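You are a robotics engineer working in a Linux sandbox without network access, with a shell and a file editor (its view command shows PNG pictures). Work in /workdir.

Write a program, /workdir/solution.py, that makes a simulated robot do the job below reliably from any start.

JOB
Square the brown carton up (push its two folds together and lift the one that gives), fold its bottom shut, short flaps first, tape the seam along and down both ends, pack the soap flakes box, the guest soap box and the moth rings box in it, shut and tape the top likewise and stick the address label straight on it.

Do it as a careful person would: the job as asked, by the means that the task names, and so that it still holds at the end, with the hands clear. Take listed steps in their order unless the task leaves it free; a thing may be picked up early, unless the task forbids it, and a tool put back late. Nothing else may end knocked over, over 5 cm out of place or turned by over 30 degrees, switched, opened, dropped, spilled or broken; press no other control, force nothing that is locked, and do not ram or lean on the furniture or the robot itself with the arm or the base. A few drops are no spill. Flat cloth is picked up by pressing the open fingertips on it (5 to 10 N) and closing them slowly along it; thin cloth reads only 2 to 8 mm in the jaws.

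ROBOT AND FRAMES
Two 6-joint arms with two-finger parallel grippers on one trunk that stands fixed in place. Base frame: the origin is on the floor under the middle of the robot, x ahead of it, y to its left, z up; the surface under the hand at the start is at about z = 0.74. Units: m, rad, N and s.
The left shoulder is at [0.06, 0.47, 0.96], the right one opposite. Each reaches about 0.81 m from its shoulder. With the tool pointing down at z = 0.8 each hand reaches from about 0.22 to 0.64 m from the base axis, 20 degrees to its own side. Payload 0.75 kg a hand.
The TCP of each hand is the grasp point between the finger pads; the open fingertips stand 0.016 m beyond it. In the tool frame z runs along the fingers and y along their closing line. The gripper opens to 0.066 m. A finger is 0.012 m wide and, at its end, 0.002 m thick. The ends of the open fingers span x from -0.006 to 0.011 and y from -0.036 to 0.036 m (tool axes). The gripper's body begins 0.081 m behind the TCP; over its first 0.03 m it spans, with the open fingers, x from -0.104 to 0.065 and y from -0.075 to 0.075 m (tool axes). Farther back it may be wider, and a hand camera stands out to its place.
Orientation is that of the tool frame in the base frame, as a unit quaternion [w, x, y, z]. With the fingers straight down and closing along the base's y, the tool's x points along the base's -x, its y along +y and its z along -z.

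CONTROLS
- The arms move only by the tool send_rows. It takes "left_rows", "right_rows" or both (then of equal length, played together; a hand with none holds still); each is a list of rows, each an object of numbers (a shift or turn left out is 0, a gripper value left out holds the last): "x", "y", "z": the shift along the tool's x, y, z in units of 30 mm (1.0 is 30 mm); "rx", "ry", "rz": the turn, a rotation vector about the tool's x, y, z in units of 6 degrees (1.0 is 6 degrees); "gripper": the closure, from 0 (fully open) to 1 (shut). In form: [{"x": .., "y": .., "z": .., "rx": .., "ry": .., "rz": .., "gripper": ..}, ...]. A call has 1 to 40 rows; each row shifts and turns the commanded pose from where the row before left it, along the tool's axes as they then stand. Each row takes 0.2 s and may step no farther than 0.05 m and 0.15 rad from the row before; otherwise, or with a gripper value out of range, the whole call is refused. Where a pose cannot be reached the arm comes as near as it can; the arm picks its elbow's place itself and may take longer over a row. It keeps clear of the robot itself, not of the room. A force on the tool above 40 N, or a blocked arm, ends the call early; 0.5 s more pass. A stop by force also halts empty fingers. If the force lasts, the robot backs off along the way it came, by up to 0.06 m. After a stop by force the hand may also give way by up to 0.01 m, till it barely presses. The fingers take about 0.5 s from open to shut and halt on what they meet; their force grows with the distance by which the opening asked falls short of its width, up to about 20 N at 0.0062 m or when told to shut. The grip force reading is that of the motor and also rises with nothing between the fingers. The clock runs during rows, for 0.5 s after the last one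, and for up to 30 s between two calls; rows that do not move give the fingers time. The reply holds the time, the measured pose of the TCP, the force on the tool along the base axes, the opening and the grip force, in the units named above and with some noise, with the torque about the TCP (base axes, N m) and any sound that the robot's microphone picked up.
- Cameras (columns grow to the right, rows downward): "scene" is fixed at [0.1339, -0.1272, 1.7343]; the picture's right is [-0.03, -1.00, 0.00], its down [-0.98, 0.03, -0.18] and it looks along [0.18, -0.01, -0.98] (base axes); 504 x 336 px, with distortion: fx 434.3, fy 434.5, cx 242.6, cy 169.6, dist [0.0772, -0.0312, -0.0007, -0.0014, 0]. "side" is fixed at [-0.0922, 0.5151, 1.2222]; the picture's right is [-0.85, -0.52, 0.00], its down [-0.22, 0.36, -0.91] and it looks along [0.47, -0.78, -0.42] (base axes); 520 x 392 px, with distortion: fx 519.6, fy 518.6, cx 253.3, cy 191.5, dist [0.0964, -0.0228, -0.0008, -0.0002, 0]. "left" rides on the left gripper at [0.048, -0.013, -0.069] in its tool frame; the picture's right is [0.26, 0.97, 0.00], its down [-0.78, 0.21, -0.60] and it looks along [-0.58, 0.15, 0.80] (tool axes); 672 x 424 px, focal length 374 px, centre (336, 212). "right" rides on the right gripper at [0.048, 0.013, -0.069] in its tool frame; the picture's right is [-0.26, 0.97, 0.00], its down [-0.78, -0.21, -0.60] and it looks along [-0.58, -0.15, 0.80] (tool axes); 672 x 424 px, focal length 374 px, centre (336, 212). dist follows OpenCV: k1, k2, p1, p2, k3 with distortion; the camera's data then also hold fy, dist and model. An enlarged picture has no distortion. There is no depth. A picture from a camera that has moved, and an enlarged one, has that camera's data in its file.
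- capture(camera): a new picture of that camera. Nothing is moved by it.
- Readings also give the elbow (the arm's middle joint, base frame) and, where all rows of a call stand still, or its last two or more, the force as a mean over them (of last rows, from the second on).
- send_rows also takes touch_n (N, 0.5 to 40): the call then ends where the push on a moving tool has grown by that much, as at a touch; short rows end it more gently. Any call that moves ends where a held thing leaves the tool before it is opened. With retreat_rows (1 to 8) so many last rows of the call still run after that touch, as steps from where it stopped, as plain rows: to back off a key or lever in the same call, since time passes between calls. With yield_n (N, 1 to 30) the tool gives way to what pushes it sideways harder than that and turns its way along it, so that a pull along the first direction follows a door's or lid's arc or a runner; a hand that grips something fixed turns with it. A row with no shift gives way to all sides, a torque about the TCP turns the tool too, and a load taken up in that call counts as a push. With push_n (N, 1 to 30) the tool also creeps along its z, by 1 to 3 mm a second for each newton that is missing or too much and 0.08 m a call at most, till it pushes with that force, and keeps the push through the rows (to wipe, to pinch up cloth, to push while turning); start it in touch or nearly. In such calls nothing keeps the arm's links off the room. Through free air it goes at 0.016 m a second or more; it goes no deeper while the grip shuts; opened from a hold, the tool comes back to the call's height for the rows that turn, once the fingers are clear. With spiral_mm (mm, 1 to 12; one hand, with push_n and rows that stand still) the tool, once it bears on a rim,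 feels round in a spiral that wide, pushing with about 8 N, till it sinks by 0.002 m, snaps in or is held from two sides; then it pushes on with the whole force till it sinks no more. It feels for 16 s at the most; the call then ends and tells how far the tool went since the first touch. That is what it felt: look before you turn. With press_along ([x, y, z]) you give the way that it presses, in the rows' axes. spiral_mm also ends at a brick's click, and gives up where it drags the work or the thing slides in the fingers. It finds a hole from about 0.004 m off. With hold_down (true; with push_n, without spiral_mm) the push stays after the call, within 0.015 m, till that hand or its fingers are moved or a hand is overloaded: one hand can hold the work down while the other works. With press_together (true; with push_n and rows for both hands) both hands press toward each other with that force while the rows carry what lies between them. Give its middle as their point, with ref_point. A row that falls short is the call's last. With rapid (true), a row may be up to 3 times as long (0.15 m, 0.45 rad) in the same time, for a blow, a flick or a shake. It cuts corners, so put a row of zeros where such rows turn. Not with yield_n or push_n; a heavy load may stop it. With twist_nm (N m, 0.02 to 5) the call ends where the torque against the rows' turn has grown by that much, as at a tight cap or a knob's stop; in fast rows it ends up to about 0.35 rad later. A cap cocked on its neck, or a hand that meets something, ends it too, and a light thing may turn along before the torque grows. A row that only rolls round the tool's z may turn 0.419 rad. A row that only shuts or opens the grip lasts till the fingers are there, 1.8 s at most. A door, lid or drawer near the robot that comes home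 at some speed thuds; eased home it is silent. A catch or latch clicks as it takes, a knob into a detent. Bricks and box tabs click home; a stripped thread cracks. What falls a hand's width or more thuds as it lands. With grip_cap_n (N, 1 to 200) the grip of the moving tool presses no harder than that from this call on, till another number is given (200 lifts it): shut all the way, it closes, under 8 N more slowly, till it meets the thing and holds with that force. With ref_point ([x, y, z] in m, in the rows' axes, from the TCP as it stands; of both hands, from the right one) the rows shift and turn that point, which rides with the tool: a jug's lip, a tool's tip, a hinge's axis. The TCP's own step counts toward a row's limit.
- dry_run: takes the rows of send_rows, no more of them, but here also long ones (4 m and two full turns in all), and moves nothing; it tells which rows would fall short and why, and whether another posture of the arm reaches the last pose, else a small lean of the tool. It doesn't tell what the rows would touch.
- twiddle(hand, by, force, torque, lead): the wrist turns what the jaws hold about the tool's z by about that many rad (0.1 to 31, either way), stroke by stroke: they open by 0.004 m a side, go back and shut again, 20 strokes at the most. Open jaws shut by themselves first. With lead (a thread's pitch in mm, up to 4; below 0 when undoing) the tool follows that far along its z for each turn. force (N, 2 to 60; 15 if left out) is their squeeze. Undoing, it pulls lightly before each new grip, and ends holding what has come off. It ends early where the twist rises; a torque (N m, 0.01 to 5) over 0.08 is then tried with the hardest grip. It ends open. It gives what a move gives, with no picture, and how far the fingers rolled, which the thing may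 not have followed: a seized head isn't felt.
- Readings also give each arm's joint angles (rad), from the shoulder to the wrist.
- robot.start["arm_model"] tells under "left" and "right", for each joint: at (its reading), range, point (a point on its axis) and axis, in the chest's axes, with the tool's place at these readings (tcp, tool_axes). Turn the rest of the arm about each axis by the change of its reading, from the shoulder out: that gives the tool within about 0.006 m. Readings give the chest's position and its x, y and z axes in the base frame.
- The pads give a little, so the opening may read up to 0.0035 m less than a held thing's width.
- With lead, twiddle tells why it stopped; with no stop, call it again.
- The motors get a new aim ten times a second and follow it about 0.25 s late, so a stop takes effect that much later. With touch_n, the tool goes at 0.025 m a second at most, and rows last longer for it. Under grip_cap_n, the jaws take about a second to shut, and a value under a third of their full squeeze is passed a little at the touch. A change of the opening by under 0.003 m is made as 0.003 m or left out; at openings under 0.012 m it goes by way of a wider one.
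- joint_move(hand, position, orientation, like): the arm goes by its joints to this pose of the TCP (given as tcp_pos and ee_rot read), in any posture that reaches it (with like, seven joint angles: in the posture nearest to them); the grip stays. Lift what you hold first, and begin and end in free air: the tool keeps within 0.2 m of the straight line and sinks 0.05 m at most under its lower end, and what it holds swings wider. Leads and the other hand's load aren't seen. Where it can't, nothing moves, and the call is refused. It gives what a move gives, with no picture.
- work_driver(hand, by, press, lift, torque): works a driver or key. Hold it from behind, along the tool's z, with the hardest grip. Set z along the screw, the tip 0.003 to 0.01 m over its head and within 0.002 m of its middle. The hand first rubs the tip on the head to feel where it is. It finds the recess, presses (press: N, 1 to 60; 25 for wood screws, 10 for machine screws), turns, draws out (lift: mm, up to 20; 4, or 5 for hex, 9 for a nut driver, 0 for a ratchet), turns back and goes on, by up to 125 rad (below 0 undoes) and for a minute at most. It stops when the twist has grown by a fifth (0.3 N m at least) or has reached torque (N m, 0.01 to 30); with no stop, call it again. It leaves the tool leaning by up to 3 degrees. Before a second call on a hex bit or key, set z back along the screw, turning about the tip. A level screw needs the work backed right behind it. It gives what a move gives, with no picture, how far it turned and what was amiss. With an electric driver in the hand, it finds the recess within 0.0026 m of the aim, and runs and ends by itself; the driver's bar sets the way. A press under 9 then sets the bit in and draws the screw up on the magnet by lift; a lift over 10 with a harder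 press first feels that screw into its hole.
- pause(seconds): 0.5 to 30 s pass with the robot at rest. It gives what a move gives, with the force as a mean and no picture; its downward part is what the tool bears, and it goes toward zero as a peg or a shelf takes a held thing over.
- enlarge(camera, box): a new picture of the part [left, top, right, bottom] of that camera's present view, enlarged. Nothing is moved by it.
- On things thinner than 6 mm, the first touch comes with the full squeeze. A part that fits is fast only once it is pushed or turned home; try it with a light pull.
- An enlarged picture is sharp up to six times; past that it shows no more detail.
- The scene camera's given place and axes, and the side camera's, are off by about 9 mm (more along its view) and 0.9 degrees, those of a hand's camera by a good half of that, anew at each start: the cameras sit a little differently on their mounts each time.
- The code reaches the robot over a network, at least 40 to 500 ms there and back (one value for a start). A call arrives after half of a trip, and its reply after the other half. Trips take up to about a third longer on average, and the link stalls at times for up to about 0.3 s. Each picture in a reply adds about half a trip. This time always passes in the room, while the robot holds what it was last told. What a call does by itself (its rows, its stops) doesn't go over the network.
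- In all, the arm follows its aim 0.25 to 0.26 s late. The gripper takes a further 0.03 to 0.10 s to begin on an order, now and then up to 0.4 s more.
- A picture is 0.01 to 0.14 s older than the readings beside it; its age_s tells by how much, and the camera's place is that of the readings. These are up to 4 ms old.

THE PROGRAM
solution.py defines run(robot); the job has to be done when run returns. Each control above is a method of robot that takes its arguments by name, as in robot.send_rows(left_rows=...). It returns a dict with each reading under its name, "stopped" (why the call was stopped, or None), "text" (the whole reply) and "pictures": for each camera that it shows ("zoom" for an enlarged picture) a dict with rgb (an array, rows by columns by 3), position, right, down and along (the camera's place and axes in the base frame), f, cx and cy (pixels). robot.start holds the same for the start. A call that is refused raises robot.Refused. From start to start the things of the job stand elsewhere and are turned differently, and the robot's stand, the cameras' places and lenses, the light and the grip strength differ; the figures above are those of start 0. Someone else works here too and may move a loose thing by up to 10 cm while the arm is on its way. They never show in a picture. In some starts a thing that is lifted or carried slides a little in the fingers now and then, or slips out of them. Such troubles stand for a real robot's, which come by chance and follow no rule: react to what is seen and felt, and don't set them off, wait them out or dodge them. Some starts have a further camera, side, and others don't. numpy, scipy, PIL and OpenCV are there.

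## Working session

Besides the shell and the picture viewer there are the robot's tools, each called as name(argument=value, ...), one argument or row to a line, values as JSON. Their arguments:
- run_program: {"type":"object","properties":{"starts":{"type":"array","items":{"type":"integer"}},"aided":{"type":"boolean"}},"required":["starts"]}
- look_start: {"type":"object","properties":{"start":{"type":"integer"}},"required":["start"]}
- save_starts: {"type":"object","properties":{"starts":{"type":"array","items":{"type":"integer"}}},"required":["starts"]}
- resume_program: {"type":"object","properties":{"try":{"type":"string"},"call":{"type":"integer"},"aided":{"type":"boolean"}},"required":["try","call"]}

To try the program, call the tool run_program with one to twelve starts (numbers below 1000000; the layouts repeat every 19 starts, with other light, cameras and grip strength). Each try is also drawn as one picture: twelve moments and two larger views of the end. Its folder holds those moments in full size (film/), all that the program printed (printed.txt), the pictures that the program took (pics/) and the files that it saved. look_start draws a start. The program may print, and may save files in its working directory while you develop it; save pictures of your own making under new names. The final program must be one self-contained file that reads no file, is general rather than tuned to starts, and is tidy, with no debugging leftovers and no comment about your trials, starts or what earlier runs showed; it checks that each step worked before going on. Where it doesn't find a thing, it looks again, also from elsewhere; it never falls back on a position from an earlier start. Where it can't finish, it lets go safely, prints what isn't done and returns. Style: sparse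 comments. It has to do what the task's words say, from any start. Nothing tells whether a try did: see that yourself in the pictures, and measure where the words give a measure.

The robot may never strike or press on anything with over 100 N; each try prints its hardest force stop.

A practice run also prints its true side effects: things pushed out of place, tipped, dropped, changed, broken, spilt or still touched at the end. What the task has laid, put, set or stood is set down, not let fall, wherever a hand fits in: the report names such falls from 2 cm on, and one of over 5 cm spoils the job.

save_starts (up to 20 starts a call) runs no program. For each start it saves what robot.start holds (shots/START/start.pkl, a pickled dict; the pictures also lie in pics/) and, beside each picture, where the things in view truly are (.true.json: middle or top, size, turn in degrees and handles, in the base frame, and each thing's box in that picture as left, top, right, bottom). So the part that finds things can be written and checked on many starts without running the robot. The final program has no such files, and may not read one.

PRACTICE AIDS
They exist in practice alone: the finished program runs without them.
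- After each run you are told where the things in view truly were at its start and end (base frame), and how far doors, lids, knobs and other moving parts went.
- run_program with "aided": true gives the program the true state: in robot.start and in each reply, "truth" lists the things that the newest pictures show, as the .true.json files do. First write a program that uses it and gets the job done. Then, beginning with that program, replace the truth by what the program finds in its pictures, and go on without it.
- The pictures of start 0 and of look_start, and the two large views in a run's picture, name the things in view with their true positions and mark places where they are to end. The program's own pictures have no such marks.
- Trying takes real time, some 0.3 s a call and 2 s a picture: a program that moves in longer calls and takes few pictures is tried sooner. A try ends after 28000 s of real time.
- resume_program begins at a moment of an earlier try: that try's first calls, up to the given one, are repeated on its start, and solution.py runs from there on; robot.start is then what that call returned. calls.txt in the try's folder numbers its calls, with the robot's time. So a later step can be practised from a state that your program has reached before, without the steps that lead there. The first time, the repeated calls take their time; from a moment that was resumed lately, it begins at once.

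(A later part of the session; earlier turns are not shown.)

```bash
cd /workdir && ls && wc -l p/* && ls runs | tail -8
```

```text
cal_dev.json
p
pics
runs
shots
solution.py
src
start0
tools
view
   181 p/a_geometry.py
   107 p/b_kinematics.py
   260 p/c_arms.py
   232 p/d_cameras.py
   162 p/e_things.py
   122 p/f_fitting.py
   395 p/g_strokes.py
   166 p/h_planning.py
    95 p/i_survey.py
   126 p/k_job.py
   311 p/l_steps.py
    83 p/x_dev.py
  2240 total
073_start0
073_start1
073_start6
073_start9
074_start0
074_start1
074_start6
074_start9
```

```bash
cd /workdir && cat p/k_job.py p/l_steps.py p/x_dev.py
```

```text
# ---------------------------------------------------------------- looking and moving on purpose

class Worker:
    """Keeps track of the things and carries out strokes."""

    def __init__(self, robot):
        self.arms = Arms(robot)
        self.room, self.eyes = Room(self.arms), Eyes(self.arms)
        self.things, self.held = {}, None

    def rest(self, *hands):
        """Takes hands high up beside their shoulders, out of the way."""
        self.update()
        for hand in hands:
            places = [vec(waist, -0.2, 1.35, 0, 1.9, waist) for waist in (-0.25, 0, 0.25)]
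            self.room.travel(hand, max(places, key=lambda q: min(self.room.slack(hand, q[None], self.arms.tool_shape(hand)), 0.01)))

    def scan(self, hand, count):
        """Pictures of the table from well-spread postures."""
        random, goals, views = self.room.random, [], []
        while len(goals) < count:
            eye = random.uniform((0.15, -0.05, 1.0), (0.42, 0.4, 1.2)) * [1, -SIDE[hand], 1]
            target = vec(random.uniform(0.38, 0.6), 0.4 * eye[1] + random.uniform(-0.25, 0.1), 0.78)
            for q in postures(hand, [looking(hand, eye, target, rot(Z, random.uniform(0, 360)) @ X)])[:1]:
                if abs(q[0, 3]) < 2 and q[0, 4] > 0.3 and q[0, 1] > -0.35 and self.room.slack(hand, q, hand_shape(hand, OPEN)) > 0.02:
                    goals.append(q[0])
        while goals:
            self.room.travel(hand, goals.pop(np.argmin(norm((goals - self.arms.aim[hand]) * LEVER))))
            self.arms.pause()
            views.append(self.eyes.take(hand))
        self.rest(hand)
        return views

    def calibrate(self):
        """Finds the errors of the joints and cameras; gives the calibrated views and the points seen in them."""
        arms, room, eyes = self.arms, self.room, self.eyes
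        room.put('unseen', joined([block((0.17, -1, 0.7), (1, 1, 0.84)), block((0.5, -0.6, 0.7), (1, 0.3, 1.02))]), 0.03)
        if 'side' in eyes.fixed:
            place = eyes.stated('side')[0]
            room.put('side camera', joined([solid(place, (0.05, 0.05, 0.04)), solid(place - 0.3 * Z, (0.025, 0.025, 0.3))]))
        self.rest(*HANDS)
        views = [view for name in eyes.fixed for view in eyes.quarters(name)]
        for count in (11, 6, 6):
            views += self.scan('right', count) + self.scan('left', count)
            fix, points, support = calibrate(views)
            if min(support['left'], support['right'], 8 * support['scene']) >= 500:
                break
        arms.pause()
        views += [eyes.take(hand) for hand in HANDS]
        eyes.fix = fix
        eyes.white = {name: table_tint([view for view in views if view.name == name]) for name in fix}
        for hand in HANDS:
            arms.aim[hand] = arms.aim[hand] + fix[hand][6:] - arms.offset[hand]
            arms.offset[hand] = fix[hand][6:]
        for view in views:
            view.eye, view.axes = camera_pose(view.name, view.given, fix[view.name])
            view.white = eyes.white[view.name]
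        return [view for view in views if view.name != 'side'], points

    def update(self):
        for name, thing in self.things.items():
            self.room.put(name, thing.bulk(), 0.025 if name == 'carton' else 0.015)
        if self.held:
            self.room.put(self.held.name, NOTHING)

    def cover(self, thing):
        return joined(other.solids() for name, other in self.things.items()
                      if name != thing.name and not (self.held and name == self.held.name))

    def views_of(self, thing, border):
        """New pictures from all cameras that have a thing in sight."""
        self.arms.pause()
        points = corners(grown(thing.solids(), border)).reshape(-1, 3)
        views = [self.eyes.around('scene', points)]
        for hand in HANDS:
            eye, axes = camera_pose(hand, self.arms.read_joints(hand), self.eyes.fix[hand])
            local = (points - eye) @ axes
            if ((np.abs(local[:, :2]) < local[:, 2:] * [0.85, 0.53]).all(1) & (local[:, 2] < 0.55)).mean() > 0.2:
                views.append(self.eyes.take(hand))
        return [view for view in views if view]

    def look(self, thing, **spread):
        """Fits a thing to new pictures, if need be over a wider range. Tells how far off it was."""
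        cover, before = self.cover(thing), corners(thing.solids())
        for reach, turn in ((0.018, 8), (0.13, 45)):
            views = self.views_of(thing, reach)
            guess, share = refine(search(thing, views, reach, turn, cover)[0], views, PLACE | spread, cover)
            if share > 0.45:
                thing.become(guess)
                self.update()
                return norm(corners(thing.solids()) - before).mean()
        raise Trouble(f'the {thing.name} is not to be seen')

    def check(self, thing, **spread):
        if self.look(thing, **spread) > 0.025:
            raise Trouble(f'the {thing.name} has moved')

    def watch(self, thing, hands=HANDS):
        self.ready(*(Stroke(watch, hand, thing) for hand in hands))

    def ready(self, *strokes, busy=()):
        """Brings hands to the starts of their strokes, and an idle hand out of their way."""
        arms, room = self.arms, self.room
        self.update()
        for stroke in strokes:
            if rate(room, stroke) < -0.006:
                raise Trouble(f'no room for the {stroke.hand} hand to work')
        waiting = [hand for hand in HANDS if hand not in busy]
        for stroke in strokes:
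            hand, other = stroke.hand, OTHER[stroke.hand]
            waiting.remove(hand)
            path = stroke.path if len(strokes) == 1 else stroke.path[:1]
            if other in waiting and gaps(arm_shape(hand, thinned(path), stroke.tool()), arms.shape(other)).min() < 0.045:
                self.rest(other)
            if not len(arms.load[hand]) and arms.width[hand] != stroke.make.width:
                arms.grip(hand, stroke.make.width, grip_cap_n=200)
            room.travel(hand, stroke.path[0])

    def do(self, phase, *strokes, step=0.02, turn=0.12):
        self.move({stroke.hand: stroke[phase] for stroke in strokes}, step, turn)

    def move(self, tracks, step=0.02, turn=0.12):
        if not self.arms.move(tracks, step, turn):
            raise Trouble('a hand was stopped')


# ---------------------------------------------------------------- the job

FLAPS = dict.fromkeys(SIDES, 8)


class Job(Worker):
    carton = property(lambda self: self.things['carton'])
    gun = property(lambda self: self.things['tape gun'])

    def prepare(self):
        self.things, leaflet, (self.room.near_edge, self.room.left_edge) = survey(*self.calibrate())
        del self.room.things['unseen']
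        self.room.put('leaflet', leaflet)
        feeder = self.things['label feeder']
        self.label = Label(x=feeder.x, y=feeder.y, z=feeder.z, yaw=feeder.yaw)
        for thing in (feeder, self.gun):
            self.room.put(thing.name, thing.bulk(), 0.015)
        self.plan, self.parked = plan_places(self.room, self.carton, self.label), []

    def clear_table(self):
        """Stands the boxes aside, the one that is easiest to grip first."""
        pack = self.plan['top'].thing
        while len(self.parked) < len(BOXES):
            self.update()
            box = max((self.things[name] for name in BOXES if name not in self.parked),
                      key=lambda box: rate(self.room, Stroke(park_box, 'left', box, box)))
            later = [Stroke(pack_box, 'left', self.things[name], pack) for name in self.parked]
            rate_all(self.room, later)
            busy = joined([swept(later), *(swept(self.plan[name].needs) for name in self.plan if name not in ('label', 'top tape'))])
            spot = parking(self.room, box, pack, busy).thing
            self.handle(Stroke(park_box, 'left', box, spot), spot)
            self.parked.append(box.name)

    def handle(self, stroke, target):
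        arms, box = self.arms, stroke.things[0]
        self.ready(stroke)
        self.check(box)
        self.do('near', stroke)
        self.check(box)
        self.do('around', stroke, step=0.01)
        arms.grip('left', 0, grip_cap_n=12)
        for phase, step in (('lift', 0.025), ('go', 0.025), ('over', 0.02), ('above', 0.015), ('down', 0.004)):
            if abs(arms.opening('left') - box.size[0]) > 0.007:
                raise Trouble(f'the {box.name} is not in the hand')
            self.do(phase, stroke, step=step)
        arms.grip('left', box.size[0] + 0.008)
        self.do('out', stroke, step=0.01)
        self.do('away', stroke, step=0.025)
        box.become(target)
        self.look(box)

    def bring(self, name, needs):
        """Moves the carton to its planned place, unless it has room enough where it is."""
        c, room, place = self.carton, self.room, self.plan[name]
        for enough in (0.009, 0.007, 0.004, 0, -0.004):
            self.update()
            if rate_all(room, needs(c)) >= min(enough, place.slack - 0.004):
                return
            target = c.but(x=place.thing.x, y=place.thing.y, yaw=place.thing.yaw)
            if c.lying:
                way = needs_to_shift(room, slide, HANDS, c, target)
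                if rate_all(room, way) < min(enough, 0.002):
                    way = best_place(room, target.but(yaw=c.yaw), lambda via: needs_to_shift(room, slide, HANDS, via, target)
                                     + needs_to_shift(room, drag, ['right' if c.y < 0 else 'left'], c, via), 0).needs[-1:]
            else:
                ways = [(0, (carry, HANDS))] + [(0.006, (drag, [hand])) for hand in HANDS if min(c.near, c.far) > 25]
                way = best_of(room, ways, lambda way: needs_to_shift(room, *way, c, target)).needs
            self.shift([need for need in way if isinstance(need, Stroke)])
        raise Trouble('the carton does not come to its place')

    def shift(self, strokes):
        """Carries out strokes that take the carton somewhere."""
        c, steps = self.carton, dict(near=0.022, down=0.004, press=0.004, clamp=0.005, lift=0.008, go=0.016, lower=0.004, free=0.008)
        self.ready(*strokes)
        self.check(c)
        for phase in list(strokes[0].phases())[1:]:
            self.do(phase, *strokes, step=steps.get(phase, 0.02), turn=0.105)
        c.become([thing for thing in strokes[0].things if isinstance(thing, Carton)][-1])
        self.look(c, wall=3, **FLAPS)

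    def square(self):
        arms, c = self.arms, self.carton
        via, end = self.plan['stand'].thing, self.plan['bottom'].thing
        self.bring('square', lambda c: needs_to_square(self.room, c) + needs_to_carry(c.but(wall=85, left=45), via, end, 90))
        left, right = both = Stroke(stop_fold, 'left', c), Stroke(lift_fold, 'right', c)
        self.ready(*both)
        self.check(c)
        for phase, step in (('near', 0.02), ('down', 0.004), ('squeeze', 0.005)):
            self.do(phase, *both, step=step)
        for one, other in zip(left['open'], right['open']):
            arms.correct('left', Z)
            arms.correct('right', c.ex)
            self.move({'left': [one], 'right': [other]}, 0.008)
        arms.relax()
        self.do('upright', *both, step=0.012)
        c.wall = 90
        self.do('away', left, step=0.015)
        self.check(c, wall=5)
        stroke = Stroke(brace, 'left', c)
        self.ready(stroke, busy=['right'])
        self.do('near', stroke)
        self.do('fold', stroke, step=0.009)
        self.do('away', stroke)
        self.do('lift', right, step=0.008)
        self.do('away', right)
        c.become(c, wall=84, left=44)
        self.look(c, wall=5, left=8)

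    def stand(self):
        self.shift(clamping(self.carton, self.plan['stand'].thing, self.plan['bottom'].thing, 90))

    def shut(self, place):
        """Folds the short flaps, keeps them down, and folds the long ones over them."""
        arms, c = self.arms, self.carton
        self.bring(place, lambda c: needs_to_shut(self.room, c))
        left, right = both = Stroke(hold_short, 'left', c), Stroke(span_shorts, 'right', c)
        self.ready(*both)
        self.check(c, wall=3, **FLAPS)
        self.do('near', *both)
        for hands in ([left], [right]) if c.left > 30 else (both,):
            self.do('half', *hands, step=0.008)
            self.do('fold', *hands, step=0.008)
            if hands == [left]:
                c.become(c, wall=88, left=90)
                self.check(c, wall=3, right=8)
        self.do('span', right, step=0.005, turn=0.05)
        self.do('away', left, step=0.012)
        c.become(c, wall=90, left=90, right=90)
        pinch = Stroke(pinch_long, 'left', c)
        self.ready(pinch, busy=['right'])
        self.check(c, wall=2, **FLAPS)
        self.do('near', pinch)
        self.do('around', pinch, step=0.015)
        arms.grip('left', 0)
        self.do('fold', pinch, step=0.008, turn=0.14)
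        self.do('back', pinch, step=0.01, turn=0.14)
        arms.grip('left', 0.03)
        self.do('away', pinch)
        c.near = 34
        hold = Stroke(hold_long, 'left', c)
        self.ready(hold, busy=['right'])
        self.check(c, wall=2, **FLAPS)
        self.do('near', hold, step=0.012)
        self.do('fold', hold, step=0.008)
        c.near = 90
        self.do('away', right, step=0.012)
        push = Stroke(push_long, 'right', c)
        self.ready(push, busy=['left'])
        self.check(c, wall=2, **FLAPS)
        self.do('near', push)
        self.do('fold', push, step=0.008)
        self.do('away', hold, push, step=0.012)
        c.become(c, near=46, far=52, left=87, right=87)
        self.watch(c)
        self.look(c, wall=2, **FLAPS)
        if min(c.near, c.far) < 30:
            raise Trouble('the long flaps stand open')

    def take_gun(self):
        arms, gun = self.arms, self.gun
        stroke = Stroke(take_gun, 'right', gun)
        self.ready(stroke)
        self.check(gun)
        self.do('near', stroke)
        self.check(gun)
        self.do('around', stroke, step=0.012)
        arms.grip('right', 0)
        self.do('lift', stroke, step=0.025)
        self.do('hang', stroke, turn=0.08)
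        self.held = HeldGun(z=0.006)
        self.measure_gun()
        if abs(self.held.swing) > 10:
            tilt = math.copysign(SWING + self.held.swing, self.held.swing)
            self.move({'right': [hanging(gun, tilt), hanging(gun)]}, turn=0.08)
            self.held.swing = 0
            self.measure_gun()

    def measure_gun(self):
        arms, held = self.arms, self.held
        if abs(arms.opening('right') - 0.021) > 0.005:
            raise Trouble('the tape gun is not in the hand')
        arms.pause()
        arms.load['right'], held.tool = NOTHING, arms.pose('right')
        views = [self.eyes.take('right')]
        fits = (refine(held.but(swing=held.swing + more), views, dict(x=0.003, z=0.004, swing=5)) for more in sweep(-24, 24, 6))
        held.become(max(fits, key=lambda pair: pair[1])[0])
        arms.load['right'] = held.load()

    def lay_gun(self):
        arms = self.arms
        stroke = Stroke(lay_gun, 'right', self.gun, self.held.swing)
        self.ready(stroke)
        self.do('near', stroke)
        self.do('touch', stroke, step=0.004)
        self.do('lay', stroke, step=0.022)
        arms.grip('right', OPEN)
        arms.load['right'], self.held = NOTHING, None
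        self.do('away', stroke)
        self.look(self.gun)

    def fetch_gun(self, place):
        self.bring(place, lambda c: needs_to_tape(self.room, c))
        self.take_gun()

    def tape_right(self):
        arms, c = self.arms, self.carton
        hold, roll = Stroke(hold_end, 'left', c), Stroke(tape_right, 'right', c, self.held)
        self.ready(hold)
        self.check(c, near=8, far=8)
        self.do('near', hold)
        self.do('press', hold, step=0.008)
        c.become(c.flaps(90, 89))
        self.check(c)
        self.ready(roll, busy=['left'])
        for phase, step in (('near', 0.02), ('press', 0.004), ('top', 0.009), ('edge', 0.008)):
            self.do(phase, roll, step=step)
        arms.heard = ''
        for i, pose in enumerate(roll['land']):
            stuck = 'rip' in arms.heard
            self.move({'right': [pose]}, 0.004)
            if stuck:
                break
        self.move({'right': [roll['wall'][-1 - i]]}, 0.006)
        self.do('away', roll, step=0.015)
        self.do('away', hold, step=0.015)
        self.look(c, near=8, far=8)

    def tape_left(self):
        c = self.carton
        self.measure_gun()
        hold, roll = Stroke(hold_edge, 'left', c), Stroke(tape_left, 'right', c, self.held)
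        self.ready(hold)
        self.check(c)
        self.do('near', hold)
        self.do('press', hold, step=0.005)
        self.ready(roll, busy=['left'])
        for phase, step in (('near', 0.015), ('press', 0.004), ('wall', 0.006), ('edge', 0.006), ('top', 0.009), ('away', 0.015)):
            self.do(phase, roll, step=step)
        self.do('away', hold, step=0.012)
        self.look(c, near=8, far=8)

    def turn_over(self):
        via, end = self.plan['turn over'].thing, self.plan['top'].thing
        self.bring('turn over', lambda c: needs_to_carry(c, via, end, 180))
        self.shift(clamping(self.carton, via, end, 180))

    def spread(self):
        c = self.carton
        self.bring('top', lambda c: needs_to_pack(self.room, c))
        for make, rests in ((spread_short, dict(left=-26, right=-26)), (spread_long, dict(near=-23, far=-23))):
            both = [Stroke(make, hand, c) for hand in HANDS]
            self.ready(*both)
            self.check(c, **FLAPS)
            for phase, step in (('near', 0.02), ('enter', 0.012), ('bend', 0.008), ('away', 0.018)):
                self.do(phase, *both, step=step)
            c.become(c, **rests)
            self.look(c, **FLAPS)

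    def pack(self, name):
        box, c = self.things[name], self.carton
        self.look(c, **FLAPS)
        self.handle(Stroke(pack_box, 'left', box, c), packed(box, c))

    def check_contents(self):
        self.watch(self.carton)
        for name in BOXES:
            self.look(self.things[name])
        for name in BOXES:
            del self.things[name], self.room.things[name]

    def stick_label(self):
        arms, c, label = self.arms, self.carton, self.label
        self.bring('label', lambda c: needs_to_label(self.room, c, label))
        take, press = Stroke(take_label, 'left', label, c), Stroke(press_label, 'right', c, label_spot(c))
        self.ready(take)
        self.check(c)
        self.look(label)
        self.do('near', take)
        self.check(label)
        self.do('around', take, step=0.008)
        arms.grip('left', 0)
        self.do('peel', take, step=0.008)
        self.do('go', take)
        self.do('lay', take, step=0.008)
        self.ready(press, busy=['left'])
        for i in range(4):
            self.do(f'above {i}', press, step=0.015)
            self.do(f'press {i}', press, step=0.004)
            if i == 0:
                arms.grip('left', 0.007)
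                self.do('out', take, step=0.005)
                self.do('away', take)
            self.do(f'lift {i}', press, step=0.008)
        self.do('away', press)
        self.watch(c)
        self.look(label_spot(c))

    def steps(self):
        def taping(end):
            return [(f'take the tape gun for the {end}', self.fetch_gun, f'{end} tape'),
                    (f'tape the {end} to the right', self.tape_right), (f'tape the {end} from the left', self.tape_left),
                    ('put the tape gun back', self.lay_gun)]
        return [('find the things', self.prepare), ('stand the boxes aside', self.clear_table),
                ('square the carton up', self.square), ('stand it on its head', self.stand),
                ('fold the bottom shut', self.shut, 'bottom'), *taping('bottom'),
                ('turn the carton over', self.turn_over), ('spread the top flaps', self.spread),
                *((f'pack the {name}', self.pack, name) for name in BOXES),
                ('check what is packed', self.check_contents), ('fold the top shut', self.shut, 'top'), *taping('top'),
                ('stick the label on', self.stick_label), ('take the hands away', self.rest, *HANDS)]


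def run(robot):
    import pickle, io, base64, time, traceback, zlib
    G = globals(); out = open('log.txt', 'w'); shots = []; looks = []; trace = []
    class Rec:
        def __init__(s, r): s.r = r; s.n = 0; s.Refused = r.Refused; s.start = r.start; s.truth = {}; s.tag = ''; s.clock = 0
        def __getattr__(s, k):
            def f(**kw):
                try: r = getattr(s.r, k)(**kw)
                except s.Refused as e: say('REFUSED', k, e); raise
                s.n += 1; s.clock = r.get('clock', s.clock)
                for t in r.get('truth') or []: s.truth[t['name']] = dict(t, call=s.n)
                if 'left_width' in r:
                    heard = [l for l in r['text'].split('\n') if l.startswith('heard')]
                    trace.append((s.n, s.tag, k, {a: b for a, b in r.items() if a not in ('truth', 'text', 'pictures')}, heard))
                    if k != 'pause' or heard or r.get('stopped'):
                        F = lambda h: np.round(r[h + '_wrist_force']).astype(int).tolist()
                        say('  ', s.tag, k[:5], *(f"{h[0].upper()}{F(h)} w{r[h + '_width'] * 1000:.1f}" for h in HANDS if h + '_rows' in kw or kw.get('hand') == h), *heard)
                if r.get('stopped') or 'out of reach' in r['text']: say('STOP', k, r['stopped'], [l for l in r['text'].split('\n') if 'reach' in l])
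                return r
            return f
    rec = Rec(robot)
    def say(*a): print(rec.n, *a, file=out, flush=True)
    class P(pickle.Pickler):
        def persistent_id(s, o):
            if o is rec: return '*'
            if callable(o) and G.get(getattr(o, '__name__', None)) is o and getattr(o, '__module__', None) == __name__: return o.__name__
    class U(pickle.Unpickler):
        def persistent_load(s, k): return rec if k == '*' else G[k]
    def dumps(o): b = io.BytesIO(); P(b).dump(o); return b.getvalue()
    take0, refine0, search0, look0, do0, ready0, views0 = Eyes.take, refine, search, Worker.look, Worker.do, Worker.ready, Worker.views_of
    def take(s, name, box=None):
        v = take0(s, name, box); v.shot = len(shots); shots.append((rec.n, name, v.given, v.robot_shape)); return v
    def refine1(thing, views, spread, cover=NOTHING):
        r = refine0(thing, views, spread, cover); rec.fit = r[0].but(), r[1], [v.shot for v in views], spread, cover; return r
    def show(t): return f'{t.x * 1000:.0f},{t.y * 1000:.0f},{t.yaw:.1f}' + (f' w{t.wall:.0f} n{t.near:.0f} r{t.right:.0f} f{t.far:.0f} l{t.left:.0f}' if isinstance(t, Carton) else '')
    def truth(t):
        T = {k: v for k, v in rec.truth.items() if v['call'] > rec.n - 5}; o = T.get({'carton': 'brown carton', 'tape gun': 'red tape gun'}.get(t.name, t.name))
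        s = f"{o['centre']} {o['yaw']} t{o['tilt']}" if o else '-'
        if t.name == 'carton':
            end = 'top' if t.legs else 'bottom'; now = lambda k: '%.0f' % T['brown carton ' + k]['now'] if 'brown carton ' + k in T else '?'
            s += ' w' + now('left wall') + '/' + now('right wall') + ' ' + ' '.join(k[0].upper() + now(f'{k} {end} flap') for k in ('front', 'right', 'back', 'left'))
        return s
    def look(s, thing, *a, **k):
        before = thing.but(); rec.fit = None; first = len(shots)
        try: return look0(s, thing, *a, **k)
        finally:
            if rec.fit: looks.append((rec.n, rec.tag, before, thing.but(), rec.fit, dict(rec.truth), list(range(first, len(shots)))))
            say(f'LOOK#{len(looks) - 1}', thing.name, show(before), '->', show(rec.fit[0]) if rec.fit else '', f'share {rec.fit[1]:.2f}' if rec.fit else '', ''.join(shots[i][1][0] for i in range(first, len(shots))), '| T', truth(thing))
    def do(s, phase, *strokes, **k): rec.tag = strokes[0].make.__name__ + '.' + phase; return do0(s, phase, *strokes, **k)
    def ready(s, *strokes, **k):
        rec.tag = 'to ' + strokes[0].make.__name__
        try: return ready0(s, *strokes, **k)
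        finally: say('READY', *(f'{t.make.__name__} {t.hand} {t.variant} {1000 * (t.slack or 0):.0f}' for t in strokes))
    measure0 = Job.measure_gun
    def measure(s):
        before = s.held.but(); first = len(shots)
        try: return measure0(s)
        finally:
            h = s.held; g = rec.truth.get('red tape gun'); p, R = s.arms.pose('right'); t = ''
            if g and g.get('handles'):
                a, d = R.T @ (np.array(g['handles'][0]) - p), R.T @ (np.array(g['centre']) - g['handles'][0]); t = (a * 1000).round(), round(math.degrees(math.atan2(-d[0], d[2])), 1)
            if h:
                say(f'GUN#{len(looks)} {h.x * 1000:.1f},{h.y * 1000:.1f},{h.z * 1000:.1f} swing {h.swing:.1f} give {h.give:.1f} | T', t)
                looks.append((rec.n, rec.tag, before, h.but(), rec.fit, dict(rec.truth), list(range(first, len(shots)))))
    Eyes.take, Worker.look, Worker.do, Worker.ready, Job.measure_gun, G['refine'] = take, look, do, ready, measure, refine1
    if RESUME and robot.start.get('clock') != 0:
        r = robot.pause(seconds=0.5); far = lambda j: sum(np.abs(np.subtract(j[0].arms.last[h + '_joint angles'], r[h + '_joint angles'])).sum() for h in HANDS)
        job, first, rec.n = min((U(io.BytesIO(zlib.decompress(base64.b64decode(b)))).load() for b in RESUME), key=far); rec.n += 1
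    else:
        job, first = Job(rec), 0
    t0 = time.time(); status = 'finished'
    try:
        for i, (what, step, *args) in list(enumerate(job.steps()))[first:LAST]:
            open(f'state{i}.pkl', 'wb').write(dumps((job, i, rec.n))); say(f'STEP {i} {what} clock {rec.clock:.0f} real {time.time() - t0:.0f}')
            job.attempt(step, *args) if hasattr(job, 'attempt') else step(*args)
        open(f'state{i + 1}.pkl', 'wb').write(dumps((job, i + 1, rec.n)))
    except Exception as e:
        status = f'{i} {what}: {e!r}'; say('FAILED', rec.tag, traceback.format_exc()[-700:])
        try: job.arms.pause(); [job.eyes.take(n) for n in (*job.eyes.fixed, *HANDS)]
        except Exception: pass
    finally:
        open('data.pkl', 'wb').write(dumps(dict(shots=shots, looks=looks, trace=trace, fix=job.eyes.fix, white=job.eyes.white, truth=rec.truth)))
    print(status, f'| call {rec.n} real {time.time() - t0:.0f}')
```

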